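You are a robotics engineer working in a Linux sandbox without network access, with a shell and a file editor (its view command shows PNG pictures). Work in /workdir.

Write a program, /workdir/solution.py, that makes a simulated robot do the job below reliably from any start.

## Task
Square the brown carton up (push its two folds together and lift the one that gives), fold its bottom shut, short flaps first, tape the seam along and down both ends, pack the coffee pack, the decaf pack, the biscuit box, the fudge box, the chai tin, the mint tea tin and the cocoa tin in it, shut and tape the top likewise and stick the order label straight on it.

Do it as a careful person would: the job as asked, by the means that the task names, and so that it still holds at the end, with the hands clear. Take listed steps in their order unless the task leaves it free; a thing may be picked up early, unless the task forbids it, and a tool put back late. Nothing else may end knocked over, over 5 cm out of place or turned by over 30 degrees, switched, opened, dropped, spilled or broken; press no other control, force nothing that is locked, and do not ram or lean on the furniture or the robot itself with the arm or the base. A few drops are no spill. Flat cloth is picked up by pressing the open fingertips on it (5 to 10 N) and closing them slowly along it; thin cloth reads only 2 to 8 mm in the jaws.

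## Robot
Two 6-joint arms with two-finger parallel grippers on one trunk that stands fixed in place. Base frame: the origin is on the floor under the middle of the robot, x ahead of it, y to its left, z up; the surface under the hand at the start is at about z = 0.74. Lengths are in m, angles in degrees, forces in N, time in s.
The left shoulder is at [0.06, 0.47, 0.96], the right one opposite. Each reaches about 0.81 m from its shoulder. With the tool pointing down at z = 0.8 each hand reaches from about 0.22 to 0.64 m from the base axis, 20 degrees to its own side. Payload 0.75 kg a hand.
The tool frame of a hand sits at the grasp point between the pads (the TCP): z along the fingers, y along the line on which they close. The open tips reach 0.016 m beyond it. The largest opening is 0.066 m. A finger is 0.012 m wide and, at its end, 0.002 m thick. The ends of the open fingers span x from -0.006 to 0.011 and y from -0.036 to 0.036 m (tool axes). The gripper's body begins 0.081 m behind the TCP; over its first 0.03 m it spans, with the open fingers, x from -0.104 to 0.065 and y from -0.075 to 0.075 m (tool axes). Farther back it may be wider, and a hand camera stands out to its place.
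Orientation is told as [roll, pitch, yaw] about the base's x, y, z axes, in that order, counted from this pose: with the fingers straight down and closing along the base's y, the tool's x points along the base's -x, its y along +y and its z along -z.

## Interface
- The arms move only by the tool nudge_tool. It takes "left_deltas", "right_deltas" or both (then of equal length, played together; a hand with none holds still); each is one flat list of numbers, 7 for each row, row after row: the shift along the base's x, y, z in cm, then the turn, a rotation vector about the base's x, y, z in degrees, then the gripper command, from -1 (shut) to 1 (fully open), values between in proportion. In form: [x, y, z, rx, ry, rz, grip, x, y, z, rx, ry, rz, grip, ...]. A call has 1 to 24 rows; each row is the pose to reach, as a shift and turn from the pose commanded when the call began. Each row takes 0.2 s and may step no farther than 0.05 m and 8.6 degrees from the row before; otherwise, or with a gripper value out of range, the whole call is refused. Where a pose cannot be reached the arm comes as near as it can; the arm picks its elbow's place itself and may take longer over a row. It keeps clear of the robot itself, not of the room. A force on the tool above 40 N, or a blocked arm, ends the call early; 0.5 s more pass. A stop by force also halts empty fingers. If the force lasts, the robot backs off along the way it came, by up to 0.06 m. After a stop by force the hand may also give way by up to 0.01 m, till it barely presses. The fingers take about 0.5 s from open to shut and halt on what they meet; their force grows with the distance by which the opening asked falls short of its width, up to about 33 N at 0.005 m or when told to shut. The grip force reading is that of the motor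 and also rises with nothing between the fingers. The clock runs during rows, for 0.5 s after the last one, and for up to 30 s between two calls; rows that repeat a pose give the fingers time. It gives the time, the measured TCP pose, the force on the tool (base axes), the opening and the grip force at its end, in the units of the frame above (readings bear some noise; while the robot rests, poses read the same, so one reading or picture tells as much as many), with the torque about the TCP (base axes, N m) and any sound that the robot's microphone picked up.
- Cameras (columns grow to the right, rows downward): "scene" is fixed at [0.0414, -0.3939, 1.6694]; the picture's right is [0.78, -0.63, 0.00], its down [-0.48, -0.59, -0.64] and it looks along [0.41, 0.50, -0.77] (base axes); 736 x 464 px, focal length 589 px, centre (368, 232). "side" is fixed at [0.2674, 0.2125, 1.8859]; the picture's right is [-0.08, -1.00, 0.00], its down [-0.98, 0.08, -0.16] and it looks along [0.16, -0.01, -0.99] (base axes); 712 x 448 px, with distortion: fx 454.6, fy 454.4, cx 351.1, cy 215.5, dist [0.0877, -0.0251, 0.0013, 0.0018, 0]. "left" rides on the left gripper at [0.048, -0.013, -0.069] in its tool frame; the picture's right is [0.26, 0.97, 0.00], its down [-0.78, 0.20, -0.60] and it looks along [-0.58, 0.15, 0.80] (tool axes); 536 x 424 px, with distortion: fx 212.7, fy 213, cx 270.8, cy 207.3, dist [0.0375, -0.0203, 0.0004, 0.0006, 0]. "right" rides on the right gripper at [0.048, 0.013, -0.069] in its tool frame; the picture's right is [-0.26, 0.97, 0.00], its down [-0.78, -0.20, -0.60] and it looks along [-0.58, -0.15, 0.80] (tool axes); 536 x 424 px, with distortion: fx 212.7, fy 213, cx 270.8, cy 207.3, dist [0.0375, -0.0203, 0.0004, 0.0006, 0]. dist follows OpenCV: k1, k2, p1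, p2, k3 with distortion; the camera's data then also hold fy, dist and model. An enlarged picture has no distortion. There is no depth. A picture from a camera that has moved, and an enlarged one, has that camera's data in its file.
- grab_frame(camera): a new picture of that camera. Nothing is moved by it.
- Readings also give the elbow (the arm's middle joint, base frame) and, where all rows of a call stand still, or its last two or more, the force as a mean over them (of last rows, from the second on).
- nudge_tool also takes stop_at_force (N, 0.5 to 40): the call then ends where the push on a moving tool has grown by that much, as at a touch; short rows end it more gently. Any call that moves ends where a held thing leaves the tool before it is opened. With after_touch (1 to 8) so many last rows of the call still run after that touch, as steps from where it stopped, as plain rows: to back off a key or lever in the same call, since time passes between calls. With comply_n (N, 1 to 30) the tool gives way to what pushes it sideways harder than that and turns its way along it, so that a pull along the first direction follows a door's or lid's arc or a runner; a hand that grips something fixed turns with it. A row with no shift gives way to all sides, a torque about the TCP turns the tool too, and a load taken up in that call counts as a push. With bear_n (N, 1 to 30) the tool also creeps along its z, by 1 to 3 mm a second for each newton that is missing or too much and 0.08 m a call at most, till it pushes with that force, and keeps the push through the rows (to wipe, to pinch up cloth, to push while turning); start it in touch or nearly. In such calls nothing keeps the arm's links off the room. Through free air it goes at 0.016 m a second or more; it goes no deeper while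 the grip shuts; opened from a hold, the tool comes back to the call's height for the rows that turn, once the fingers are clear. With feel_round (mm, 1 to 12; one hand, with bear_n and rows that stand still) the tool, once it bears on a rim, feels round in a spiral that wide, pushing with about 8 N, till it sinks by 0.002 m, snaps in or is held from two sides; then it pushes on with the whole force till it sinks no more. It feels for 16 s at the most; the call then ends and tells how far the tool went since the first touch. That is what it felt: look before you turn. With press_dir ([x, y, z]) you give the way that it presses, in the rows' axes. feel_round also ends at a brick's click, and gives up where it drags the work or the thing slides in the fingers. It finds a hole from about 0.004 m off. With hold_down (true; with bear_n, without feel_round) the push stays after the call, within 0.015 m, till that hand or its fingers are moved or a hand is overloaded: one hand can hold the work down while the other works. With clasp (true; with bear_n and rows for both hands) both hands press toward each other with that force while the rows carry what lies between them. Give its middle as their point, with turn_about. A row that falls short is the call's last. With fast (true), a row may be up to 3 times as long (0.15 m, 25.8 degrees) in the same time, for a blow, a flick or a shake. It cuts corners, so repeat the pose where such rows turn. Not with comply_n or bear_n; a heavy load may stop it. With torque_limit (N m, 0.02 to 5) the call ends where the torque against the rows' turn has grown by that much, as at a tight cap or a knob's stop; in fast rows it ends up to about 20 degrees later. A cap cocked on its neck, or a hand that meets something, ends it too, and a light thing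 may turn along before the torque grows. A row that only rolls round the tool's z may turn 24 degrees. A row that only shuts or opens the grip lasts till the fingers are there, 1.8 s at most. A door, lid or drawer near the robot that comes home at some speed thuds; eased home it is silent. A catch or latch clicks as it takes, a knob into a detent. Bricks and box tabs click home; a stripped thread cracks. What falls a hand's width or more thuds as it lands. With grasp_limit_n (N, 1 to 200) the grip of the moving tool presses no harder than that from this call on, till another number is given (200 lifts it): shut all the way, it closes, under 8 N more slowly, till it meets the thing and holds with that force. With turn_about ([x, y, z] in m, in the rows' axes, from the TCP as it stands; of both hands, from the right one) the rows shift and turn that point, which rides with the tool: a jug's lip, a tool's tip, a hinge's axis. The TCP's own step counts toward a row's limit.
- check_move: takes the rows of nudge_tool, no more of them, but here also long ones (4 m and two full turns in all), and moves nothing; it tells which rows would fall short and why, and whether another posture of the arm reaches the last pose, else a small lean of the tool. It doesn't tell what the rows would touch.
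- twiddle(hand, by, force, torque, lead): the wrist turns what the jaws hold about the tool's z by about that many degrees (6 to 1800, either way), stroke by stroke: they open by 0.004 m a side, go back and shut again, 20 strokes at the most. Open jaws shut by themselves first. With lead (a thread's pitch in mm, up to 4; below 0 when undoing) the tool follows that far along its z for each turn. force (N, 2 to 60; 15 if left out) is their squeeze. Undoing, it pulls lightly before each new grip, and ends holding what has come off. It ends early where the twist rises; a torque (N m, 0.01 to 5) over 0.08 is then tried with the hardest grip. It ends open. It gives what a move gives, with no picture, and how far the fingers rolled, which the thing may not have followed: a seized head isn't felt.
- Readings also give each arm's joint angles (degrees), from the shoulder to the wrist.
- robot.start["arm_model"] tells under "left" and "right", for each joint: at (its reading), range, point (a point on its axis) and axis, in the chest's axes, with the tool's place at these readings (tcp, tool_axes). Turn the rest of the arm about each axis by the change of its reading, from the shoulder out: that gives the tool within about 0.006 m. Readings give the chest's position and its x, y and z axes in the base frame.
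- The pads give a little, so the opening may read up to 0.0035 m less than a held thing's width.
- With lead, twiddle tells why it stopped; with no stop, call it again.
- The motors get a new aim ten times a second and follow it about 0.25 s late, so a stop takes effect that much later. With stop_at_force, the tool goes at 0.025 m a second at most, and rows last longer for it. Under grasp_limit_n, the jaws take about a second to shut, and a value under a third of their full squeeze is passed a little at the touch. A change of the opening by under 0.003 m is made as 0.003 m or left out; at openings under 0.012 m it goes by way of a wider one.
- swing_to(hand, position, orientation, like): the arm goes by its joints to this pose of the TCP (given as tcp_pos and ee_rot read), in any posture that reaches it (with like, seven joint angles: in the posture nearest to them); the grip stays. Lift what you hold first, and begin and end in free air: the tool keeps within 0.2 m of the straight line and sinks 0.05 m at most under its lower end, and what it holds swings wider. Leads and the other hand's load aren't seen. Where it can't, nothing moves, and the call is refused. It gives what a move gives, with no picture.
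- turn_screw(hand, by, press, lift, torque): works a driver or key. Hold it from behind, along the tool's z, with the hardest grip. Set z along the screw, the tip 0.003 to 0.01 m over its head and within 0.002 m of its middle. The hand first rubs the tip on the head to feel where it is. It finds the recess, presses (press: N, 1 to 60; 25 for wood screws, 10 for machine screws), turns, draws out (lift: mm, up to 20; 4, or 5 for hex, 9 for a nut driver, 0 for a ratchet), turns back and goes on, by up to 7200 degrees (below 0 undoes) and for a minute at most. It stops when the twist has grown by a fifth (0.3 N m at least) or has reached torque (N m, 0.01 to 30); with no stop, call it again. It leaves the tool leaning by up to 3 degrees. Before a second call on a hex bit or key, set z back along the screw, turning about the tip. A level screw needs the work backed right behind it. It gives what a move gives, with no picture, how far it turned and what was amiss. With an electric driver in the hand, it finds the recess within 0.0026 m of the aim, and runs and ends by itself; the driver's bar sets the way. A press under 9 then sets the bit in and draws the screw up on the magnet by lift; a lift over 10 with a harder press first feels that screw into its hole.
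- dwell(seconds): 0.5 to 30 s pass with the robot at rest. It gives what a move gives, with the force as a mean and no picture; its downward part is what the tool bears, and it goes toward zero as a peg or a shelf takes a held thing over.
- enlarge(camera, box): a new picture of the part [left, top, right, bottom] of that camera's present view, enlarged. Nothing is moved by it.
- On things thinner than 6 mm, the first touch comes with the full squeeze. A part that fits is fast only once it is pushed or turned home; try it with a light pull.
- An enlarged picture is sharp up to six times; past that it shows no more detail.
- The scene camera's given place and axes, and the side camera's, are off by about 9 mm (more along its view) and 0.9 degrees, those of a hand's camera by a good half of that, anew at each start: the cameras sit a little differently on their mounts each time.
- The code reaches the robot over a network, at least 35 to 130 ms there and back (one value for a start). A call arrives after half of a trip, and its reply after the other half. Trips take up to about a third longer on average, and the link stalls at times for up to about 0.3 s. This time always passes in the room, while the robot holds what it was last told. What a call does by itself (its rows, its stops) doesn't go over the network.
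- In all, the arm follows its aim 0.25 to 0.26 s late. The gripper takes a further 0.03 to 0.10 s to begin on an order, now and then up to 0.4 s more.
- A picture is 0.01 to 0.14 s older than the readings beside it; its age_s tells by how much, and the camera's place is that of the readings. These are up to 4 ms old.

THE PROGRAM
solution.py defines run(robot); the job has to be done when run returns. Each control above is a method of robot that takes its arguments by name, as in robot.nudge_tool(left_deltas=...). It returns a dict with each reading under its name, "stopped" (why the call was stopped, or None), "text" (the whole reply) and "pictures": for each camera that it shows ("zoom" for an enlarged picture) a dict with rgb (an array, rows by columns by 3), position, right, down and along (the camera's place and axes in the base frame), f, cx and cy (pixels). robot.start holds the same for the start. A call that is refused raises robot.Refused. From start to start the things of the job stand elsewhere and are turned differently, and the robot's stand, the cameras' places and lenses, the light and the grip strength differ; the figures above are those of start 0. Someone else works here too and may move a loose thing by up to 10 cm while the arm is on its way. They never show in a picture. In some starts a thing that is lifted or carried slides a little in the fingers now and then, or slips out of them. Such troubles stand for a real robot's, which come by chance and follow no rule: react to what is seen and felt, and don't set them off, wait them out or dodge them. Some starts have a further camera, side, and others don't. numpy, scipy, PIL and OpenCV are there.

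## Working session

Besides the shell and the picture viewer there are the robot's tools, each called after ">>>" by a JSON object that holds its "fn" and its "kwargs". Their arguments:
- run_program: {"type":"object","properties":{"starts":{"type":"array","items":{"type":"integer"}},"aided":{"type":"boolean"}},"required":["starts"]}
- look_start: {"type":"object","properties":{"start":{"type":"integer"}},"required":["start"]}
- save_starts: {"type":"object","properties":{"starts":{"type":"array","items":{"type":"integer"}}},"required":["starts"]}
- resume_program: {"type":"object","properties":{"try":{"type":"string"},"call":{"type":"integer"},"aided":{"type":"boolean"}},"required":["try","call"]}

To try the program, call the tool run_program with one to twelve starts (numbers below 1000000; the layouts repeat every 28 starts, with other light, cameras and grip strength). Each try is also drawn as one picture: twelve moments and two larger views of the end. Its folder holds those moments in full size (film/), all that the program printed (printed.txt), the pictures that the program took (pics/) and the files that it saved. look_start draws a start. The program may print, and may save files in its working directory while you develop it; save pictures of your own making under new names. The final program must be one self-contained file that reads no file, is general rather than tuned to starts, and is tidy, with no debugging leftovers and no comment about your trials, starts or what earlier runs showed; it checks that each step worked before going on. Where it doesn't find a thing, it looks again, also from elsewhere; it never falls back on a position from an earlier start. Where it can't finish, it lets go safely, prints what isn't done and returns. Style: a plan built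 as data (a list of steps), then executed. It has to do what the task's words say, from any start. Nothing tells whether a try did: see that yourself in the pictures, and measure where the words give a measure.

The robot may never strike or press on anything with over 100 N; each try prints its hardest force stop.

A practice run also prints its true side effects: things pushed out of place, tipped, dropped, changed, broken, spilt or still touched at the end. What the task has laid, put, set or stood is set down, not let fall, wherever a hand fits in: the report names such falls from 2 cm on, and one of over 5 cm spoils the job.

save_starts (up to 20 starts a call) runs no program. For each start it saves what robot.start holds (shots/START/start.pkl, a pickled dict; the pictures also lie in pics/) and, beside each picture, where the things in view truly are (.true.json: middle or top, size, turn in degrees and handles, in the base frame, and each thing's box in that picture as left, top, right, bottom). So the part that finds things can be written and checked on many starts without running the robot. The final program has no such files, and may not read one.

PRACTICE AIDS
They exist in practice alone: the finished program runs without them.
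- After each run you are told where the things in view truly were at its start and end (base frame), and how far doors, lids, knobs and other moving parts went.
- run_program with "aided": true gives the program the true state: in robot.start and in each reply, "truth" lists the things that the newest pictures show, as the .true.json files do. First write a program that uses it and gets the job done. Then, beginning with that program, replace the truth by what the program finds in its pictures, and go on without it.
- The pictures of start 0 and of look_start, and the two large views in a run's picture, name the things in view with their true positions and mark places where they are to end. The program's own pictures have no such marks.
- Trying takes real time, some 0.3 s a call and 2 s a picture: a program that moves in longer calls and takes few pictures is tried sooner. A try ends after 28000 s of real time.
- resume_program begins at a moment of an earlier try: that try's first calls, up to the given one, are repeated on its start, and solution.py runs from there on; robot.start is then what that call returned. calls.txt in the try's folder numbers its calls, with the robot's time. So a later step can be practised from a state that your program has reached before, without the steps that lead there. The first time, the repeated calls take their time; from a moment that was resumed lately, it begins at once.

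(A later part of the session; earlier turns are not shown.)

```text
truly, at the start (base frame, m): brown carton middle [0.382, -0.043, 0.742], turned -93.0 degrees; coffee pack middle [0.33, 0.193, 0.757], turned 96.0 degrees; brown carton inside top [0.338, -0.04, 0.828], turned -93.0 degrees; decaf pack middle [0.42, 0.185, 0.757], turned 114.0 degrees; biscuit box middle [0.516, 0.173, 0.755], turned -90.0 degrees; fudge box middle [0.572, 0.001, 0.754], turned -92.0 degrees; chai tin middle [0.589, 0.358, 0.758], turned 19.0 degrees; mint tea tin middle [0.331, 0.407, 0.758], turned -38.0 degrees; cocoa tin middle [0.508, 0.296, 0.758], turned 43.0 degrees; order label middle [0.7, -0.374, 0.815], turned -84.0 degrees; brown carton left bottom flap middle [0.294, -0.003, 0.749], turned to 0.0 degrees (shut 90.0, open 0.0); brown carton front bottom flap middle [0.288, -0.038, 0.742], turned to 0.0 degrees (shut 90.0, open 0.0); brown carton left wall middle [0.384, -0.008, 0.749], turned to 2.0 degrees (shut 90.0, open 0.0); brown carton back bottom flap middle [0.28, -0.208, 0.752], turned to 0.0 degrees (shut 90.0, open 0.0); brown carton back wall middle [0.374, -0.212, 0.752], turned to 178.0 degrees (shut 90.0, open 0.0); brown carton left top flap middle [0.474, -0.012, 0.749], turned to 0.0 degrees (shut 90.0, open 0.0)
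truly, at the end (base frame, m): brown carton middle [0.419, 0.026, 0.792], turned -20.0 degrees; coffee pack middle [0.358, 0.021, 0.764], turned -21.0 degrees; brown carton inside top [0.388, -0.055, 0.748], turned -20.0 degrees; decaf pack middle [0.466, -0.02, 0.764], turned 160.0 degrees; biscuit box middle [0.324, -0.098, 0.762], turned -20.0 degrees; fudge box middle [0.428, -0.136, 0.761], turned 160.0 degrees; chai tin middle [0.455, -0.084, 0.765], turned -21.0 degrees; mint tea tin middle [0.396, -0.057, 0.761], turned -111.0 degrees; cocoa tin middle [0.338, -0.039, 0.765], turned 68.0 degrees; order label middle [0.377, -0.099, 0.845], turned -111.0 degrees; brown carton back top flap middle [0.379, -0.098, 0.843], turned to 90.2 degrees (shut 90.0, open 0.0); brown carton front top flap middle [0.404, -0.014, 0.843], turned to 90.2 degrees (shut 90.0, open 0.0); brown carton right top flap middle [0.465, -0.085, 0.839], turned to 90.0 degrees (shut 90.0, open 0.0); brown carton back wall middle [0.364, -0.139, 0.792], turned to 92.3 degrees (shut 90.0, open 0.0); brown carton left top flap middle [0.318, -0.027, 0.839], turned to 90.0 degrees (shut 90.0, open 0.0); red tape gun middle [0.412, -0.477, 0.769], turned 10.0 degrees
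truly, parts that move: brown carton left bottom flap turns from 90 (shut) to 0 (open) degrees: 0 at the start, 0 to 153.8 on the way, 89.7 at the end; brown carton front bottom flap turns from 90 (shut) to 0 (open) degrees: 0 at the start, 0 to 90.4 on the way, 90 at the end; brown carton left wall turns from 90 (shut) to 0 (open) degrees: 2 at the start, 2 to 135 on the way, 87.7 at the end; brown carton back bottom flap turns from 90 (shut) to 0 (open) degrees: 0 at the start, -3.1 to 90.4 on the way, 90 at the end; brown carton back wall turns from 90 (shut) to 0 (open) degrees: 178 at the start, 45 to 178 on the way, 92.3 at the end; brown carton left top flap turns from 90 (shut) to 0 (open) degrees: 0 at the start, -0.1 to 129.5 on the way, 90 at the end; brown carton front top flap turns from 90 (shut) to 0 (open) degrees: 0 at the start, 0 to 90.3 on the way, 90.2 at the end; brown carton back top flap turns from 90 (shut) to 0 (open) degrees: 0 at the start, -1.4 to 90.3 on the way, 90.2 at the end

start 116: the program ran to its end; ended at 542 s after 318 calls; force stops 0; side effects: none; picture: runs/210_start116/film.png
truly, at the start (base frame, m): brown carton middle [0.4, -0.085, 0.742], turned -90.0 degrees; coffee pack middle [0.304, 0.172, 0.757], turned -114.0 degrees; brown carton inside top [0.355, -0.085, 0.828], turned -90.0 degrees; decaf pack middle [0.42, 0.333, 0.757], turned 74.0 degrees; biscuit box middle [0.461, 0.151, 0.755], turned 24.0 degrees; fudge box middle [0.603, -0.041, 0.754], turned -148.0 degrees; chai tin middle [0.575, 0.096, 0.758], turned 164.0 degrees; mint tea tin middle [0.5, 0.245, 0.758], turned 106.0 degrees; cocoa tin middle [0.618, 0.211, 0.758], turned 14.0 degrees; order label middle [0.645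, -0.47, 0.815], turned -90.0 degrees; brown carton left bottom flap middle [0.31, -0.05, 0.749], turned to 0.0 degrees (shut 90.0, open 0.0); brown carton front bottom flap middle [0.306, -0.085, 0.742], turned to 0.0 degrees (shut 90.0, open 0.0); brown carton left wall middle [0.4, -0.05, 0.749], turned to 2.0 degrees (shut 90.0, open 0.0); brown carton back bottom flap middle [0.306, -0.255, 0.752], turned to 0.0 degrees (shut 90.0, open 0.0); brown carton left top flap middle [0.49, -0.05, 0.749], turned to 0.0 degrees (shut 90.0, open 0.0); brown carton back wall middle [0.4, -0.255, 0.752], turned to 178.0 degrees (shut 90.0, open 0.0)
truly, at the end (base frame, m): coffee pack middle [0.304, 0.172, 0.757], turned -114.0 degrees; brown carton inside top [0.355, -0.085, 0.828], turned -90.0 degrees; decaf pack middle [0.42, 0.333, 0.757], turned 74.0 degrees; biscuit box middle [0.461, 0.151, 0.755], turned 24.0 degrees; fudge box middle [0.603, -0.041, 0.754], turned -148.0 degrees; chai tin middle [0.575, 0.096, 0.758], turned 164.0 degrees; mint tea tin middle [0.5, 0.245, 0.758], turned 106.0 degrees; cocoa tin middle [0.618, 0.211, 0.758], turned 14.0 degrees; order label middle [0.645, -0.47, 0.815], turned -90.0 degrees; red tape gun middle [0.414, -0.526, 0.769], turned 10.0 degrees; label feeder middle [0.671, -0.47, 0.777], turned -90.0 degrees
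truly, parts that move: brown carton left bottom flap turns from 90 (shut) to 0 (open) degrees: 0 at the start, 0 to 0 on the way, 0 at the end; brown carton front bottom flap turns from 90 (shut) to 0 (open) degrees: 0 at the start, 0 to 0 on the way, 0 at the end; brown carton left wall turns from 90 (shut) to 0 (open) degrees: 2 at the start, 2 to 2 on the way, 2 at the end; brown carton back bottom flap turns from 90 (shut) to 0 (open) degrees: 0 at the start, 0 to 0 on the way, 0 at the end; brown carton left top flap turns from 90 (shut) to 0 (open) degrees: 0 at the start, 0 to 0 on the way, 0 at the end; brown carton back wall turns from 90 (shut) to 0 (open) degrees: 178 at the start, 178 to 178 on the way, 178 at the end; brown carton front top flap turns from 90 (shut) to 0 (open) degrees: 0 at the start, 0 to 0 on the way, 0 at the end; brown carton back top flap turns from 90 (shut) to 0 (open) degrees: 0 at the start, 0 to 0 on the way, 0 at the end

start 117: the program ran to its end; ended at 543 s after 342 calls; force stops 0; side effects: none; picture: runs/210_start117/film.png
truly, at the start (base frame, m): brown carton middle [0.404, 0.02, 0.742], turned -68.0 degrees; coffee pack middle [0.341, 0.291, 0.757], turned -17.0 degrees; brown carton inside top [0.363, 0.004, 0.828], turned -68.0 degrees; decaf pack middle [0.584, 0.496, 0.757], turned 74.0 degrees; biscuit box middle [0.338, 0.536, 0.755], turned -69.0 degrees; fudge box middle [0.477, 0.248, 0.754], turned 46.0 degrees; chai tin middle [0.311, 0.382, 0.758], turned -159.0 degrees; mint tea tin middle [0.62, 0.116, 0.758], turned -107.0 degrees; cocoa tin middle [0.423, 0.417, 0.758], turned -43.0 degrees; order label middle [0.686, -0.288, 0.815], turned -70.0 degrees; brown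 carton left bottom flap middle [0.308, 0.019, 0.749], turned to 0.0 degrees (shut 90.0, open 0.0); brown carton front bottom flap middle [0.317, -0.015, 0.742], turned to 0.0 degrees (shut 90.0, open 0.0); brown carton left wall middle [0.391, 0.053, 0.749], turned to 2.0 degrees (shut 90.0, open 0.0); brown carton back bottom flap middle [0.381, -0.172, 0.752], turned to 0.0 degrees (shut 90.0, open 0.0); brown carton left top flap middle [0.474, 0.087, 0.749], turned to 0.0 degrees (shut 90.0, open 0.0); brown carton back wall middle [0.468, -0.137, 0.752], turned to 178.0 degrees (shut 90.0, open 0.0)
truly, at the end (base frame, m): brown carton middle [0.371, 0.048, 0.863], turned -107.0 degrees; coffee pack middle [0.341, 0.291, 0.757], turned -17.0 degrees; brown carton inside top [0.302, -0.022, 0.867], turned -107.0 degrees; decaf pack middle [0.584, 0.496, 0.757], turned 74.0 degrees; biscuit box middle [0.338, 0.536, 0.755], turned -69.0 degrees; fudge box middle [0.477, 0.248, 0.754], turned 46.0 degrees; chai tin middle [0.311, 0.382, 0.758], turned -159.0 degrees; mint tea tin middle [0.62, 0.116, 0.758], turned -107.0 degrees; cocoa tin middle [0.423, 0.417, 0.758], turned -43.0 degrees; order label middle [0.686, -0.288, 0.815], turned -70.0 degrees; brown carton left wall middle [0.346, -0.031, 0.985], turned to 87.7 degrees (shut 90.0, open 0.0); brown carton left bottom flap middle [0.302, -0.017, 0.942], turned to 91.0 degrees (shut 90.0, open 0.0); brown carton left top flap middle [0.432, -0.057, 0.985], turned to 0.0 degrees (shut 90.0, open 0.0); brown carton front bottom flap middle [0.31, 0.021, 0.865], turned to 90.3 degrees (shut 90.0, open 0.0); brown carton back wall middle [0.319, -0.118, 0.864], turned to 92.3 degrees (shut 90.0, open 0.0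); brown carton back bottom flap middle [0.284, -0.062, 0.862], turned to 90.2 degrees (shut 90.0, open 0.0)
truly, parts that move: brown carton left bottom flap turns from 90 (shut) to 0 (open) degrees: 0 at the start, 0 to 153.9 on the way, 91 at the end; brown carton front bottom flap turns from 90 (shut) to 0 (open) degrees: 0 at the start, 0 to 90.3 on the way, 90.3 at the end; brown carton left wall turns from 90 (shut) to 0 (open) degrees: 2 at the start, 2 to 135 on the way, 87.7 at the end; brown carton back bottom flap turns from 90 (shut) to 0 (open) degrees: 0 at the start, -0.2 to 90.4 on the way, 90.2 at the end; brown carton left top flap turns from 90 (shut) to 0 (open) degrees: 0 at the start, 0 to 0 on the way, 0 at the end; brown carton back wall turns from 90 (shut) to 0 (open) degrees: 178 at the start, 45 to 178 on the way, 92.3 at the end; brown carton front top flap turns from 90 (shut) to 0 (open) degrees: 0 at the start, 0 to 1.6 on the way, 1.1 at the end; brown carton back top flap turns from 90 (shut) to 0 (open) degrees: 0 at the start, 0 to 1 on the way, 0.1 at the end

start 118: the program ran to its end; ended at 1125 s after 737 calls; force stops 0; side effects: none; picture: runs/210_start118/film.png
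truly, at the start (base frame, m): brown carton middle [0.5, -0.035, 0.742], turned -90.0 degrees; coffee pack middle [0.401, 0.21, 0.757], turned 21.0 degrees; brown carton inside top [0.455, -0.035, 0.828], turned -90.0 degrees; decaf pack middle [0.561, 0.382, 0.757], turned -132.0 degrees; biscuit box middle [0.56, 0.18, 0.755], turned -88.0 degrees; fudge box middle [0.663, 0.158, 0.754], turned 84.0 degrees; chai tin middle [0.681, 0.352, 0.758], turned -111.0 degrees; mint tea tin middle [0.443, 0.369, 0.758], turned 122.0 degrees; cocoa tin middle [0.357, 0.319, 0.758], turned 59.0 degrees; order label middle [0.745, -0.42, 0.815], turned -90.0 degrees; brown carton left bottom flap middle [0.41, 0.0, 0.749], turned to 0.0 degrees (shut 90.0, open 0.0); brown carton front bottom flap middle [0.406, -0.035, 0.742], turned to 0.0 degrees (shut 90.0, open 0.0); brown carton back bottom flap middle [0.406, -0.205, 0.752], turned to 0.0 degrees (shut 90.0, open 0.0); brown carton left wall middle [0.5, 0.0, 0.749], turned to 2.0 degrees (shut 90.0, open 0.0); brown carton right bottom flap middle [0.41, -0.24, 0.745], turned to -0.0 degrees (shut 90.0, open 0.0); brown carton back wall middle [0.5, -0.205, 0.752], turned to 178.0 degrees (shut 90.0, open 0.0)
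truly, at the end (base frame, m): brown carton middle [0.433, 0.029, 0.792], turned -22.0 degrees; coffee pack middle [0.383, 0.02, 0.764], turned -22.0 degrees; decaf pack middle [0.483, -0.022, 0.764], turned 158.0 degrees; biscuit box middle [0.336, -0.094, 0.762], turned -22.0 degrees; fudge box middle [0.432, -0.131, 0.761], turned 158.0 degrees; chai tin middle [0.465, -0.08, 0.765], turned -113.0 degrees; mint tea tin middle [0.41, -0.057, 0.761], turned 69.0 degrees; cocoa tin middle [0.359, -0.037, 0.765], turned 68.0 degrees; order label middle [0.387, -0.091, 0.845], turned -112.0 degrees; brown carton front top flap middle [0.417, -0.012, 0.843], turned to 90.2 degrees (shut 90.0, open 0.0); brown carton back top flap middle [0.39, -0.095, 0.843], turned to 90.2 degrees (shut 90.0, open 0.0); brown carton left top flap middle [0.331, -0.023, 0.839], turned to 90.0 degrees (shut 90.0, open 0.0); brown carton right top flap middle [0.476, -0.083, 0.839], turned to 90.0 degrees (shut 90.0, open 0.0); brown carton back wall middle [0.374, -0.135, 0.792], turned to 92.1 degrees (shut 90.0, open 0.0); brown carton left wall middle [0.29, -0.008, 0.792], turned to 87.9 degrees (shut 90.0, open 0.0); brown carton right wall middle [0.517, -0.098, 0.792], turned to 87.9 degrees (shut 90.0, open 0.0)
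truly, parts that move: brown carton left bottom flap turns from 90 (shut) to 0 (open) degrees: 0 at the start, 0 to 154.2 on the way, 89.7 at the end; brown carton front bottom flap turns from 90 (shut) to 0 (open) degrees: 0 at the start, 0 to 90.4 on the way, 90 at the end; brown carton back bottom flap turns from 90 (shut) to 0 (open) degrees: 0 at the start, -0.3 to 90.4 on the way, 90 at the end; brown carton left wall turns from 90 (shut) to 0 (open) degrees: 2 at the start, 2 to 135 on the way, 87.9 at the end; brown carton right bottom flap turns from 90 (shut) to 0 (open) degrees: -0 at the start, -0 to 152.4 on the way, 89.7 at the end; brown carton back wall turns from 90 (shut) to 0 (open) degrees: 178 at the start, 45 to 178 on the way, 92.1 at the end; brown carton left top flap turns from 90 (shut) to 0 (open) degrees: 0 at the start, 0 to 129.5 on the way, 90 at the end; brown carton front top flap turns from 90 (shut) to 0 (open) degrees: 0 at the start, 0 to 90.3 on the way, 90.2 at the end

start 120: the program ran to its end; ended at 1052 s after 723 calls; force stops 0; side effects: none; picture: runs/210_start120/film.png
truly, at the start (base frame, m): brown carton middle [0.364, 0.062, 0.742], turned -87.0 degrees; coffee pack middle [0.424, 0.532, 0.757], turned 76.0 degrees; brown carton inside top [0.319, 0.059, 0.828], turned -87.0 degrees; decaf pack middle [0.366, 0.347, 0.757], turned -56.0 degrees; biscuit box middle [0.618, 0.391, 0.755], turned 51.0 degrees; fudge box middle [0.477, 0.355, 0.754], turned 113.0 degrees; chai tin middle [0.338, 0.448, 0.758], turned 178.0 degrees; mint tea tin middle [0.64, 0.121, 0.758], turned 126.0 degrees; cocoa tin middle [0.471, 0.25, 0.758], turned 167.0 degrees; order label middle [0.641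, -0.274, 0.815], turned -75.0 degrees; brown carton front bottom flap middle [0.27, 0.056, 0.742], turned to 0.0 degrees (shut 90.0, open 0.0); brown carton left bottom flap middle [0.272, 0.092, 0.749], turned to 0.0 degrees (shut 90.0, open 0.0); brown carton back bottom flap middle [0.28, -0.113, 0.752], turned to 0.0 degrees (shut 90.0, open 0.0); brown carton left wall middle [0.362, 0.097, 0.749], turned to 2.0 degrees (shut 90.0, open 0.0); brown carton back wall middle [0.374, -0.108, 0.752], turned to 178.0 degrees (shut 90.0, open 0.0); brown carton front top flap middle [0.458, 0.067, 0.742], turned to 0.0 degrees (shut 90.0, open 0.0)
truly, at the end (base frame, m): brown carton middle [0.421, 0.031, 0.792], turned -21.0 degrees; coffee pack middle [0.368, 0.022, 0.764], turned -21.0 degrees; decaf pack middle [0.473, -0.019, 0.764], turned -22.0 degrees; biscuit box middle [0.322, -0.09, 0.762], turned -22.0 degrees; fudge box middle [0.43, -0.131, 0.761], turned 160.0 degrees; chai tin middle [0.456, -0.078, 0.765], turned 69.0 degrees; mint tea tin middle [0.401, -0.057, 0.761], turned 159.0 degrees; cocoa tin middle [0.345, -0.036, 0.765], turned 160.0 degrees; order label middle [0.378, -0.094, 0.845], turned -111.0 degrees; brown carton back top flap middle [0.38, -0.093, 0.843], turned to 90.2 degrees (shut 90.0, open 0.0); brown carton front top flap middle [0.406, -0.01, 0.843], turned to 90.2 degrees (shut 90.0, open 0.0); brown carton left top flap middle [0.32, -0.022, 0.839], turned to 90.0 degrees (shut 90.0, open 0.0); brown carton right top flap middle [0.466, -0.081, 0.839], turned to 90.0 degrees (shut 90.0, open 0.0); red tape gun middle [0.415, -0.38, 0.769], turned 8.0 degrees; brown carton back wall middle [0.365, -0.133, 0.792], turned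 to 92.1 degrees (shut 90.0, open 0.0); brown carton left wall middle [0.279, -0.008, 0.792], turned to 87.9 degrees (shut 90.0, open 0.0)
truly, parts that move: brown carton front bottom flap turns from 90 (shut) to 0 (open) degrees: 0 at the start, 0 to 90.4 on the way, 90 at the end; brown carton left bottom flap turns from 90 (shut) to 0 (open) degrees: 0 at the start, 0 to 154.7 on the way, 89.7 at the end; brown carton back bottom flap turns from 90 (shut) to 0 (open) degrees: 0 at the start, -1.7 to 90.4 on the way, 90 at the end; brown carton left wall turns from 90 (shut) to 0 (open) degrees: 2 at the start, 2 to 135 on the way, 87.9 at the end; brown carton back wall turns from 90 (shut) to 0 (open) degrees: 178 at the start, 45 to 178 on the way, 92.1 at the end; brown carton front top flap turns from 90 (shut) to 0 (open) degrees: 0 at the start, 0 to 90.3 on the way, 90.2 at the end; brown carton back top flap turns from 90 (shut) to 0 (open) degrees: 0 at the start, -1.6 to 90.3 on the way, 90.2 at the end; brown carton left top flap turns from 90 (shut) to 0 (open) degrees: 0 at the start, 0 to 129.5 on the way, 90 at the end

start 121: the program ran to its end; ended at 1118 s after 714 calls; force stops 0; side effects: none; picture: runs/210_start121/film.png
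truly, at the start (base frame, m): brown carton middle [0.413, 0.019, 0.742], turned -91.0 degrees; coffee pack middle [0.328, 0.225, 0.757], turned -6.0 degrees; brown carton inside top [0.369, 0.019, 0.828], turned -91.0 degrees; decaf pack middle [0.419, 0.219, 0.757], turned -88.0 degrees; biscuit box middle [0.539, 0.229, 0.755], turned 94.0 degrees; fudge box middle [0.476, 0.345, 0.754], turned 92.0 degrees; chai tin middle [0.347, 0.406, 0.758], turned -111.0 degrees; mint tea tin middle [0.659, 0.369, 0.758], turned -123.0 degrees; cocoa tin middle [0.562, 0.368, 0.758], turned -120.0 degrees; order label middle [0.73, -0.354, 0.815], turned -76.0 degrees; brown carton front bottom flap middle [0.319, 0.02, 0.742], turned to 0.0 degrees (shut 90.0, open 0.0); brown carton left bottom flap middle [0.324, 0.055, 0.749], turned to 0.0 degrees (shut 90.0, open 0.0); brown carton left wall middle [0.414, 0.054, 0.749], turned to 2.0 degrees (shut 90.0, open 0.0); brown carton back bottom flap middle [0.318, -0.15, 0.752], turned to 0.0 degrees (shut 90.0, open 0.0); brown carton back wall middle [0.411, -0.151, 0.752], turned to 178.0 degrees (shut 90.0, open 0.0); brown carton right bottom flap middle [0.321, -0.185, 0.745], turned to -0.0 degrees (shut 90.0, open 0.0)
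truly, at the end (base frame, m): brown carton middle [0.422, 0.026, 0.792], turned -23.0 degrees; coffee pack middle [0.367, 0.021, 0.764], turned -23.0 degrees; brown carton inside top [0.388, -0.054, 0.748], turned -23.0 degrees; decaf pack middle [0.464, -0.02, 0.764], turned -23.0 degrees; biscuit box middle [0.32, -0.092, 0.762], turned 156.0 degrees; chai tin middle [0.448, -0.081, 0.765], turned 157.0 degrees; mint tea tin middle [0.388, -0.057, 0.761], turned -112.0 degrees; cocoa tin middle [0.338, -0.033, 0.765], turned -113.0 degrees; order label middle [0.371, -0.095, 0.845], turned -113.0 degrees; brown carton back top flap middle [0.376, -0.096, 0.843], turned to 90.2 degrees (shut 90.0, open 0.0); brown carton front top flap middle [0.405, -0.014, 0.843], turned to 90.2 degrees (shut 90.0, open 0.0); brown carton left top flap middle [0.318, -0.023, 0.839], turned to 90.0 degrees (shut 90.0, open 0.0); brown carton back wall middle [0.359, -0.136, 0.792], turned to 91.9 degrees (shut 90.0, open 0.0); brown carton right top flap middle [0.463, -0.086, 0.839], turned to 90.0 degrees (shut 90.0, open 0.0); brown carton left wall middle [0.278, -0.008, 0.792], turned to 88.1 degrees (shut 90.0, open 0.0); red tape gun middle [0.46, -0.425, 0.769], turned 10.0 degrees
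truly, parts that move: brown carton front bottom flap turns from 90 (shut) to 0 (open) degrees: 0 at the start, -0.2 to 90.4 on the way, 90 at the end; brown carton left bottom flap turns from 90 (shut) to 0 (open) degrees: 0 at the start, 0 to 153.6 on the way, 89.7 at the end; brown carton left wall turns from 90 (shut) to 0 (open) degrees: 2 at the start, 2 to 135 on the way, 88.1 at the end; brown carton back bottom flap turns from 90 (shut) to 0 (open) degrees: 0 at the start, -0.2 to 90.4 on the way, 90 at the end; brown carton back wall turns from 90 (shut) to 0 (open) degrees: 178 at the start, 45 to 178 on the way, 91.9 at the end; brown carton right bottom flap turns from 90 (shut) to 0 (open) degrees: -0 at the start, -0 to 151.7 on the way, 89.7 at the end; brown carton front top flap turns from 90 (shut) to 0 (open) degrees: 0 at the start, -0.3 to 90.3 on the way, 90.2 at the end; brown carton left top flap turns from 90 (shut) to 0 (open) degrees: 0 at the start, 0 to 129.5 on the way, 90 at the end

start 122: the program ran to its end; ended at 1218 s after 829 calls; force stops 1, the hardest at 40 N; side effects: none; picture: runs/210_start122/film.png
truly, at the start (base frame, m): brown carton middle [0.45, 0.115, 0.742], turned -90.0 degrees; coffee pack middle [0.318, 0.311, 0.757], turned 126.0 degrees; brown carton inside top [0.405, 0.115, 0.828], turned -90.0 degrees; decaf pack middle [0.425, 0.33, 0.757], turned -92.0 degrees; biscuit box middle [0.677, 0.221, 0.755], turned -89.0 degrees; fudge box middle [0.663, 0.393, 0.754], turned -169.0 degrees; chai tin middle [0.341, 0.417, 0.758], turned -91.0 degrees; mint tea tin middle [0.512, 0.537, 0.758], turned -115.0 degrees; cocoa tin middle [0.43, 0.463, 0.758], turned -116.0 degrees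; order label middle [0.695, -0.27, 0.815], turned -90.0 degrees; brown carton back bottom flap middle [0.356, -0.055, 0.752], turned to 0.0 degrees (shut 90.0, open 0.0); brown carton right bottom flap middle [0.36, -0.09, 0.745], turned to -0.0 degrees (shut 90.0, open 0.0); brown carton back wall middle [0.45, -0.055, 0.752], turned to 178.0 degrees (shut 90.0, open 0.0); brown carton front bottom flap middle [0.356, 0.115, 0.742], turned to 0.0 degrees (shut 90.0, open 0.0); brown carton right wall middle [0.45, -0.09, 0.745], turned to 2.0 degrees (shut 90.0, open 0.0); brown carton left bottom flap middle [0.36, 0.15, 0.749], turned to 0.0 degrees (shut 90.0, open 0.0)
truly, at the end (base frame, m): brown carton middle [0.434, 0.032, 0.792], turned -18.0 degrees; coffee pack middle [0.38, 0.022, 0.764], turned 161.0 degrees; brown carton inside top [0.406, -0.05, 0.748], turned -18.0 degrees; decaf pack middle [0.492, -0.015, 0.764], turned -18.0 degrees; biscuit box middle [0.34, -0.094, 0.762], turned -19.0 degrees; fudge box middle [0.45, -0.13, 0.761], turned 161.0 degrees; chai tin middle [0.473, -0.074, 0.765], turned 162.0 degrees; mint tea tin middle [0.415, -0.056, 0.761], turned -108.0 degrees; cocoa tin middle [0.362, -0.04, 0.765], turned -108.0 degrees; order label middle [0.396, -0.093, 0.845], turned -108.0 degrees; brown carton back top flap middle [0.398, -0.094, 0.843], turned to 90.2 degrees (shut 90.0, open 0.0); brown carton front top flap middle [0.42, -0.009, 0.843], turned to 90.2 degrees (shut 90.0, open 0.0); red tape gun middle [0.463, -0.328, 0.769], turned 9.0 degrees; brown carton right top flap middle [0.483, -0.078, 0.839], turned to 90.0 degrees (shut 90.0, open 0.0); brown carton left top flap middle [0.335, -0.025, 0.839], turned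 to 90.0 degrees (shut 90.0, open 0.0); brown carton back wall middle [0.385, -0.135, 0.792], turned to 92.1 degrees (shut 90.0, open 0.0)
truly, parts that move: brown carton back bottom flap turns from 90 (shut) to 0 (open) degrees: 0 at the start, -1.7 to 90.3 on the way, 90 at the end; brown carton right bottom flap turns from 90 (shut) to 0 (open) degrees: -0 at the start, -0 to 152.8 on the way, 89.7 at the end; brown carton back wall turns from 90 (shut) to 0 (open) degrees: 178 at the start, 45 to 178 on the way, 92.1 at the end; brown carton front bottom flap turns from 90 (shut) to 0 (open) degrees: 0 at the start, 0 to 90.4 on the way, 90 at the end; brown carton right wall turns from 90 (shut) to 0 (open) degrees: 2 at the start, 2 to 135 on the way, 87.9 at the end; brown carton left bottom flap turns from 90 (shut) to 0 (open) degrees: 0 at the start, 0 to 155.4 on the way, 89.7 at the end; brown carton back top flap turns from 90 (shut) to 0 (open) degrees: 0 at the start, -0.6 to 90.3 on the way, 90.2 at the end; brown carton right top flap turns from 90 (shut) to 0 (open) degrees: -0 at the start, -0 to 129.6 on the way, 90 at the end

start 123: the program ran to its end; ended at 1138 s after 758 calls; force stops 0; side effects: none; picture: runs/210_start123/film.png
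truly, at the start (base frame, m): brown carton middle [0.45, -0.085, 0.742], turned -90.0 degrees; coffee pack middle [0.471, 0.331, 0.757], turned -152.0 degrees; brown carton inside top [0.405, -0.085, 0.828], turned -90.0 degrees; decaf pack middle [0.344, 0.332, 0.757], turned 161.0 degrees; biscuit box middle [0.667, -0.175, 0.755], turned 141.0 degrees; fudge box middle [0.679, 0.134, 0.754], turned -100.0 degrees; chai tin middle [0.315, 0.248, 0.758], turned -9.0 degrees; mint tea tin middle [0.387, 0.203, 0.758], turned -152.0 degrees; cocoa tin middle [0.542, 0.08, 0.758], turned -92.0 degrees; order label middle [0.695, -0.47, 0.815], turned -90.0 degrees; brown carton front bottom flap middle [0.356, -0.085, 0.742], turned to 0.0 degrees (shut 90.0, open 0.0); brown carton left bottom flap middle [0.36, -0.05, 0.749], turned to 0.0 degrees (shut 90.0, open 0.0); brown carton left wall middle [0.45, -0.05, 0.749], turned to 2.0 degrees (shut 90.0, open 0.0); brown carton back bottom flap middle [0.356, -0.255, 0.752], turned to 0.0 degrees (shut 90.0, open 0.0); brown carton back wall middle [0.45, -0.255, 0.752], turned to 178.0 degrees (shut 90.0, open 0.0); brown carton right bottom flap middle [0.36, -0.29, 0.745], turned to -0.0 degrees (shut 90.0, open 0.0)
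truly, at the end (base frame, m): brown carton middle [0.424, 0.033, 0.792], turned -21.0 degrees; coffee pack middle [0.369, 0.026, 0.764], turned 159.0 degrees; brown carton inside top [0.393, -0.048, 0.748], turned -21.0 degrees; decaf pack middle [0.469, -0.012, 0.764], turned -21.0 degrees; biscuit box middle [0.324, -0.089, 0.762], turned -21.0 degrees; fudge box middle [0.419, -0.124, 0.761], turned -21.0 degrees; chai tin middle [0.457, -0.076, 0.765], turned 160.0 degrees; mint tea tin middle [0.397, -0.053, 0.761], turned 159.0 degrees; cocoa tin middle [0.343, -0.033, 0.765], turned 159.0 degrees; order label middle [0.381, -0.088, 0.845], turned -112.0 degrees; brown carton back top flap middle [0.383, -0.091, 0.843], turned to 90.2 degrees (shut 90.0, open 0.0); brown carton front top flap middle [0.408, -0.007, 0.843], turned to 90.2 degrees (shut 90.0, open 0.0); brown carton left top flap middle [0.323, -0.02, 0.839], turned to 90.0 degrees (shut 90.0, open 0.0); brown carton back wall middle [0.367, -0.131, 0.792], turned to 92.2 degrees (shut 90.0, open 0.0); brown carton right top flap middle [0.468, -0.079, 0.839], turned to 90.0 degrees (shut 90.0, open 0.0); brown carton left wall middle [0.282, -0.006, 0.792], turned to 87.8 degrees (shut 90.0, open 0.0)
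truly, parts that move: brown carton front bottom flap turns from 90 (shut) to 0 (open) degrees: 0 at the start, 0 to 90.4 on the way, 90 at the end; brown carton left bottom flap turns from 90 (shut) to 0 (open) degrees: 0 at the start, 0 to 154.3 on the way, 89.7 at the end; brown carton left wall turns from 90 (shut) to 0 (open) degrees: 2 at the start, 2 to 135 on the way, 87.8 at the end; brown carton back bottom flap turns from 90 (shut) to 0 (open) degrees: 0 at the start, -1 to 90.4 on the way, 90 at the end; brown carton back wall turns from 90 (shut) to 0 (open) degrees: 178 at the start, 45 to 178 on the way, 92.2 at the end; brown carton right bottom flap turns from 90 (shut) to 0 (open) degrees: -0 at the start, -0 to 152.6 on the way, 89.8 at the end; brown carton left top flap turns from 90 (shut) to 0 (open) degrees: 0 at the start, 0 to 129.5 on the way, 90 at the end; brown carton front top flap turns from 90 (shut) to 0 (open) degrees: 0 at the start, 0 to 90.3 on the way, 90.2 at the end

start 124: the program ran to its end; ended at 1180 s after 771 calls; force stops 0; side effects: none; picture: runs/210_start124/film.png
truly, at the start (base frame, m): brown carton middle [0.404, -0.045, 0.742], turned -87.0 degrees; coffee pack middle [0.385, 0.144, 0.757], turned -180.0 degrees; brown carton inside top [0.359, -0.047, 0.828], turned -87.0 degrees; decaf pack middle [0.41, 0.262, 0.757], turned -63.0 degrees; biscuit box middle [0.572, 0.379, 0.755], turned 175.0 degrees; fudge box middle [0.581, 0.043, 0.754], turned 75.0 degrees; chai tin middle [0.292, 0.344, 0.758], turned -31.0 degrees; mint tea tin middle [0.555, 0.261, 0.758], turned -97.0 degrees; cocoa tin middle [0.501, 0.178, 0.758], turned 166.0 degrees; order label middle [0.758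, -0.345, 0.815], turned -107.0 degrees; brown carton front bottom flap middle [0.31, -0.05, 0.742], turned to 0.0 degrees (shut 90.0, open 0.0); brown carton left bottom flap middle [0.312, -0.014, 0.749], turned to 0.0 degrees (shut 90.0, open 0.0); brown carton left wall middle [0.402, -0.01, 0.749], turned to 2.0 degrees (shut 90.0, open 0.0); brown carton back bottom flap middle [0.319, -0.219, 0.752], turned to 0.0 degrees (shut 90.0, open 0.0); brown carton back wall middle [0.412, -0.215, 0.752], turned to 178.0 degrees (shut 90.0, open 0.0); brown carton right bottom flap middle [0.324, -0.254, 0.745], turned to -0.0 degrees (shut 90.0, open 0.0)
truly, at the end (base frame, m): brown carton middle [0.428, 0.032, 0.792], turned -21.0 degrees; coffee pack middle [0.378, 0.024, 0.764], turned 159.0 degrees; decaf pack middle [0.477, -0.017, 0.764], turned -21.0 degrees; biscuit box middle [0.334, -0.091, 0.762], turned 159.0 degrees; fudge box middle [0.434, -0.128, 0.761], turned 159.0 degrees; chai tin middle [0.459, -0.074, 0.765], turned 68.0 degrees; mint tea tin middle [0.403, -0.053, 0.761], turned -112.0 degrees; cocoa tin middle [0.351, -0.036, 0.765], turned 159.0 degrees; order label middle [0.384, -0.088, 0.845], turned -111.0 degrees; brown carton back top flap middle [0.386, -0.091, 0.843], turned to 90.2 degrees (shut 90.0, open 0.0); brown carton front top flap middle [0.412, -0.008, 0.843], turned to 90.2 degrees (shut 90.0, open 0.0); brown carton right top flap middle [0.472, -0.08, 0.839], turned to 90.0 degrees (shut 90.0, open 0.0); brown carton back wall middle [0.371, -0.132, 0.792], turned to 92.1 degrees (shut 90.0, open 0.0); brown carton left top flap middle [0.326, -0.02, 0.839], turned to 90.0 degrees (shut 90.0, open 0.0); red tape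 gun middle [0.412, -0.476, 0.769], turned 11.0 degrees; brown carton right wall middle [0.513, -0.094, 0.792], turned to 87.9 degrees (shut 90.0, open 0.0)
truly, parts that move: brown carton front bottom flap turns from 90 (shut) to 0 (open) degrees: 0 at the start, 0 to 90.4 on the way, 90 at the end; brown carton left bottom flap turns from 90 (shut) to 0 (open) degrees: 0 at the start, 0 to 154.2 on the way, 89.7 at the end; brown carton left wall turns from 90 (shut) to 0 (open) degrees: 2 at the start, 2 to 135 on the way, 87.9 at the end; brown carton back bottom flap turns from 90 (shut) to 0 (open) degrees: 0 at the start, -1.9 to 90.4 on the way, 90 at the end; brown carton back wall turns from 90 (shut) to 0 (open) degrees: 178 at the start, 45 to 178 on the way, 92.1 at the end; brown carton right bottom flap turns from 90 (shut) to 0 (open) degrees: -0 at the start, -0 to 152.9 on the way, 89.8 at the end; brown carton left top flap turns from 90 (shut) to 0 (open) degrees: 0 at the start, 0 to 129.5 on the way, 90 at the end; brown carton front top flap turns from 90 (shut) to 0 (open) degrees: 0 at the start, 0 to 90.3 on the way, 90.2 at the end
```

```bash
cd /workdir; for d in runs/210_*; do echo "== $d $(grep -h 'ALL DONE\|NOT DONE\|quit' $d/log.txt)"; grep -h -E '^  >>|^[a-z].*: |check false|lowered .* aside\((-?[1-9]|0,-?[1-9])|inside .*tilt ([4-9]|[1-9][0-9])|inside False|labelled|Traceback' $d/log.txt | grep -v 'heard: snap$' | cut -c1-130 | sed 's/ est (.*//'; done
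```

```text
== runs/210_start112 NOT DONE shut and tape the top
shut and tape the top: the carton doesn't stay put
STEP 17.5 check false t=902.5
shut and tape the top: the carton doesn't stay put
STEP 17.5 check false t=968.2
shut and tape the top: the carton doesn't stay put
STEP 17.5 check false t=1033.7
shut and tape the top: the carton doesn't stay put
STEP 17.5 check false t=1099.9
shut and tape the top: the carton doesn't stay put
== runs/210_start113 NOT DONE pack the fudge box
  >> t=604.3 stopped in row 6 (left hand): the held thing left the tool; the commanded pose is now the measured one
pack the fudge box: stopped in row 6 (left hand): the held thing left the tool; the commanded pose is now the measured one
STEP 11.4 check false t=627.5
pack the fudge box: the fudge box doesn't stay put
STEP 11.4 check false t=692.6
pack the fudge box: the fudge box doesn't stay put
STEP 11.4 check false t=752.3
pack the fudge box: the fudge box doesn't stay put
STEP 11.4 check false t=807.2
pack the fudge box: the fudge box doesn't stay put
== runs/210_start114 ALL DONE t=1108 real 1242
   labelled True label at(6,-41,1) yaw 0.1 tilt 0
== runs/210_start115 ALL DONE t=1121 real 1254
   labelled True label at(2,-46,1) yaw -0.2 tilt 0
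== runs/210_start116 NOT DONE find the things
find the things: the coffee pack isn't found
STEP 0.1 check false t=91.8
find the things: the coffee pack isn't found
STEP 0.1 check false t=207.1
find the things: the coffee pack isn't found
STEP 0.1 check false t=320.6
find the things: the coffee pack isn't found
STEP 0.1 check false t=434.8
find the things: the coffee pack isn't found
== runs/210_start117 NOT DONE pack the coffee pack
pack the coffee pack: the carton isn't as it should be
pack the coffee pack: the carton isn't as it should be
pack the coffee pack: the carton isn't as it should be
pack the coffee pack: the carton isn't as it should be
STEP 8.4 check false t=515.9
pack the coffee pack: the carton isn't as it should be
== runs/210_start118 ALL DONE t=1124 real 1273
   labelled True label at(7,-36,1) yaw 0.1 tilt 0
== runs/210_start120 ALL DONE t=1052 real 1208
  >> t=967.5 heard: snap, rip
   labelled True label at(2,-44,1) yaw 0.1 tilt 0
== runs/210_start121 ALL DONE t=1117 real 1258
   labelled True label at(-3,-47,1) yaw -0.2 tilt 0
== runs/210_start122 ALL DONE t=1218 real 1429
  >> t=895.3 stopped in row 11 (left hand): the force on the tool passed its limit at 40 N (the readings are from after the stop);
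  >> t=972.8 heard: snap, rip
  >> t=975.6 heard: snap, rip
STEP 17.5 check false t=1017.5
shut and tape the top: it didn't work
STEP 17.5 check false t=1045.4
  >> t=1129.8 heard: snap, rip
   labelled True label at(2,-38,1) yaw 0.7 tilt 0
== runs/210_start123 ALL DONE t=1137 real 1292
   labelled True label at(3,-37,1) yaw -0.3 tilt 0
== runs/210_start124 ALL DONE t=1179 real 1324
  >> t=1078.5 heard: snap, rip
   labelled True label at(1,-39,1) yaw 0.8 tilt 0
```

```bash
cd /workdir; echo ==112; awk '/STEP 16.0/{p=1} p' runs/210_start112/log.txt | head -22 | cut -c1-220; echo ==116; head -12 runs/210_start116/log.txt | cut -c1-250; echo ==117; awk '/STEP 7.0/{p=1} p' runs/210_start117/log.txt | head -24 | cut -c1-200; echo ==113;  awk '/STEP 11.3/{p=1} p' runs/210_start113/log.txt | head -30 | cut -c1-160
```

```text
==112
STEP 16.0 trap_short  t=805.0
   watch t=837 m0.94 q0.82 n4 est (383,-47,793) y-66 sh88 U(75,38,77,1) | err(-6,-1,1) -0.1 up(0,0,10) phi88 fT=38 lT=88 rT=84
STEP 17.0 shift -18 t=836.8
   confirm False m0.76 (0,0,0) est (383,-47,793) y-66 sh88 U(75,38,77,1) | err(-6,-1,1) -0.1 up(0,0,10) phi88 fT=38 lT=88 rT=84
   watch t=847 m0.94 q0.87 n4 est (384,-47,793) y-66 sh87 U(72,38,82,1) | err(-5,-1,1) -0.3 up(0,0,10) phi88 fT=38 lT=88 rT=84
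   confirm False m0.76 (0,2,0) est (384,-47,793) y-66 sh87 U(72,38,82,1) | err(-5,-1,1) -0.3 up(0,0,10) phi88 fT=38 lT=88 rT=84
   watch t=856 m0.94 q0.87 n4 est (384,-47,793) y-66 sh87 U(70,38,85,1) | err(-5,-1,1) -0.3 up(0,0,10) phi88 fT=38 lT=88 rT=84
   confirm False m0.79 (0,2,0) est (384,-47,793) y-66 sh87 U(70,38,85,1) | err(-6,-1,1) -0.3 up(0,0,10) phi88 fT=38 lT=88 rT=84
   watch t=866 m0.94 q0.85 n4 est (383,-47,793) y-66 sh87 U(72,38,85,1) | err(-6,-1,1) -0.2 up(0,0,10) phi88 fT=38 lT=88 rT=84
   confirm False m0.76 (0,2,0) est (383,-47,793) y-66 sh87 U(72,38,85,1) | err(-6,-1,1) -0.2 up(0,0,10) phi88 fT=38 lT=88 rT=84
   watch t=876 m0.94 q0.88 n4 est (384,-47,793) y-66 sh87 U(72,38,85,1) | err(-5,-1,1) -0.3 up(0,0,10) phi88 fT=38 lT=88 rT=84
   confirm False m0.79 (0,2,0) est (384,-47,793) y-66 sh87 U(72,38,85,1) | err(-5,-1,1) -0.3 up(0,0,10) phi88 fT=38 lT=88 rT=84
   watch t=885 m0.94 q0.86 n4 est (384,-47,793) y-66 sh88 U(77,38,82,1) | err(-5,0,1) -0.2 up(0,0,10) phi88 fT=38 lT=88 rT=84
   FAILED t=885.3 | l p(313,210,1075) e(-4,3,2) r1.0 F(4,-2,1) o65.8 | r p(316,-303,1079) e(-2,-1,6) r0.4 F(5,0,2) o66.1
    est (384,-47,793) y-66 sh88 U(77,38,82,1) | err(-5,0,1) -0.2 up(0,0,10) phi88 fT=38 lT=88 rT=84
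shut and tape the top: the carton doesn't stay put
   watch t=897 m0.94 q0.89 n4 est (384,-47,793) y-66 sh87 U(73,38,81,1) | err(-5,-1,1) -0.3 up(0,0,10) phi88 fT=38 lT=88 rT=84
   recovered t=897
   watch t=902 m0.95 q0.84 n4 est (384,-47,793) y-66 sh88 U(78,38,79,1) | err(-5,-1,1) -0.1 up(0,0,10) phi88 fT=38 lT=88 rT=84
STEP 17.5 check false t=902.5
STEP 17.0 shift -18 t=902.5
   confirm False m0.78 (0,2,1) est (384,-47,793) y-66 sh88 U(78,38,79,1) | err(-5,-1,1) -0.1 up(0,0,10) phi88 fT=38 lT=88 rT=84
==116
STEP 0.0 survey  t=0.0
   pick_out True q0.94 orde(7,0,-90)
   pick_out False q0.94 coff none
   pick_out False q0.94 coff none
   FAILED t=78.3 | l p(491,437,1084) e(2,-1,-3) r0.9 F(-4,0,-1) o66.0 | r p(510,-436,1087) e(-2,1,-6) r0.6 F(-8,-1,-3) o66.0
    est (403,-170,747) y0 sh2 U(0,0,0,0) | err(3,0,-1) 0.2 up(10,0,0) phi2 
find the things: the coffee pack isn't found
   watch t=92 m0.97 q0.96 n4 est (404,-171,744) y1 sh-0 U(0,0,0,0) | err(4,-1,-3) 0.7 up(10,0,0) phi2 
   recovered t=92
STEP 0.1 check false t=91.8
STEP 0.0 survey  t=91.8
   pick_out False q0.89 coff none
==117
STEP 7.0 turn_over  t=334.1
   turn t=351.4 angle 360 low 136 l(10,-91,37) r(14,89,36)
   turn t=353.3 angle 38 low 224 l(8,-91,34) r(12,90,33)
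   turn t=358.5 angle 271 low 219 l(11,-91,24) r(15,89,26)
   turn t=358.5 seen 274
   turn t=362.8 angle 107 low 184 l(3,-91,32) r(8,90,31)
   turn t=362.8 seen 158
   turn t=369.9 angle 89 low 124 l(-23,-91,46) r(-34,89,43)
   turn t=372.2 angle 90 low 124 l(40,-148,46) r(30,149,40)
   watch t=394 m0.89 q0.56 n4 est (413,-61,793) y-18 sh90 U(20,-6,-5,-12) | err(68,-25,-71) 89.4 up(10,-3,0) phi88 bB=90 fB=90 lB=91
   taped share 0.09
STEP 8.0 watch  t=393.5
   FAILED t=412.0 | l p(251,49,1124) e(-1,2,-1) r0.8 F(2,-8,4) o65.6 | r p(274,-173,1138) e(-2,0,4) r1.0 F(3,5,4) o65.6
    est (413,-61,793) y-18 sh90 U(20,-6,-5,-12) | err(68,-25,-71) 89.4 up(10,-3,0) phi88 bB=90 fB=90 lB=91
pack the coffee pack: the carton isn't as it should be
pack the coffee pack: the carton isn't as it should be
pack the coffee pack: the carton isn't as it should be
pack the coffee pack: the carton isn't as it should be
   watch t=512 m0.89 q0.56 n4 est (414,-61,793) y-19 sh88 U(22,-5,-2,-13) | err(69,-26,-71) 88.9 up(10,-3,0) phi88 bB=90 fB=90 lB=91
   recovered t=512
   pick_out True q0.91 coff(2,-1,0)
STEP 8.4 check false t=515.9
STEP 8.0 watch  t=515.9
   FAILED t=535.1 | l p(251,44,1127) e(-2,-4,3) r0.5 F(2,-8,3) o65.6 | r p(275,-174,1137) e(-2,0,3) r1.5 F(2,5,4) o65.6
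==113
STEP 11.3 pack fudge box t=584.9
   confirm True q0.89 fudg(-2,3,0)
   confirm True q0.89 fudg(-3,4,-1)
  >> t=604.3 stopped in row 6 (left hand): the held thing left the tool; the commanded pose is now the measured one
   FAILED t=604.3 | l p(657,429,863) e(0,0,0) r0.0 F(-3,-1,-1) o32.8 | r p(318,-308,1070) e(0,0,0) r0.0 F(0,0,-1) o65.9
    est (383,-55,793) y-54 sh87 U(-1,0,0,1) | err(-1,1,1) -0.2 up(0,0,10) phi88 
pack the fudge box: stopped in row 6 (left hand): the held thing left the tool; the commanded pose is now the measured one
   watch t=622 m0.97 q0.84 n4 est (384,-55,793) y-54 sh86 U(-1,0,0,1) | err(-1,1,1) -0.0 up(0,0,10) phi88 
   recovered t=622
   pick_out False q0.41 fudg(11,-9,-85)T90
   pick_out True q0.38 fudg(2,12,1)T90
STEP 11.4 check false t=627.5
STEP 11.0 watch  t=627.5
   watch t=635 m0.97 q0.83 n4 est (383,-54,793) y-54 sh87 U(-1,0,1,1) | err(-1,2,1) -0.1 up(0,0,10) phi88 
STEP 11.1 shift -55 t=635.1
STEP 11.2 make_way fudge box t=635.1
STEP 11.3 pack fudge box t=635.1
   pick_out True q0.47 fudg(54,10,5)T90
   confirm True q0.47 fudg(54,10,5)T90
   pick_out True q0.34 fudg(51,10,5)T90
   confirm True q0.34 fudg(51,10,5)T90
   pick_out True q0.58 fudg(26,15,5)T90
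   confirm True q0.58 fudg(26,15,5)T90
   confirm True q0.71 fudg(25,15,5)T90
   pick_out True q0.56 fudg(37,14,0)T90
   confirm True q0.56 fudg(37,14,0)T90
   pick_out True q0.56 fudg(37,14,0)T90
   confirm True q0.56 fudg(37,14,0)T90
   pick_out False q0.45 fudg(37,14,0)T90
   confirm False q0.45 fudg(37,14,0)T90
```

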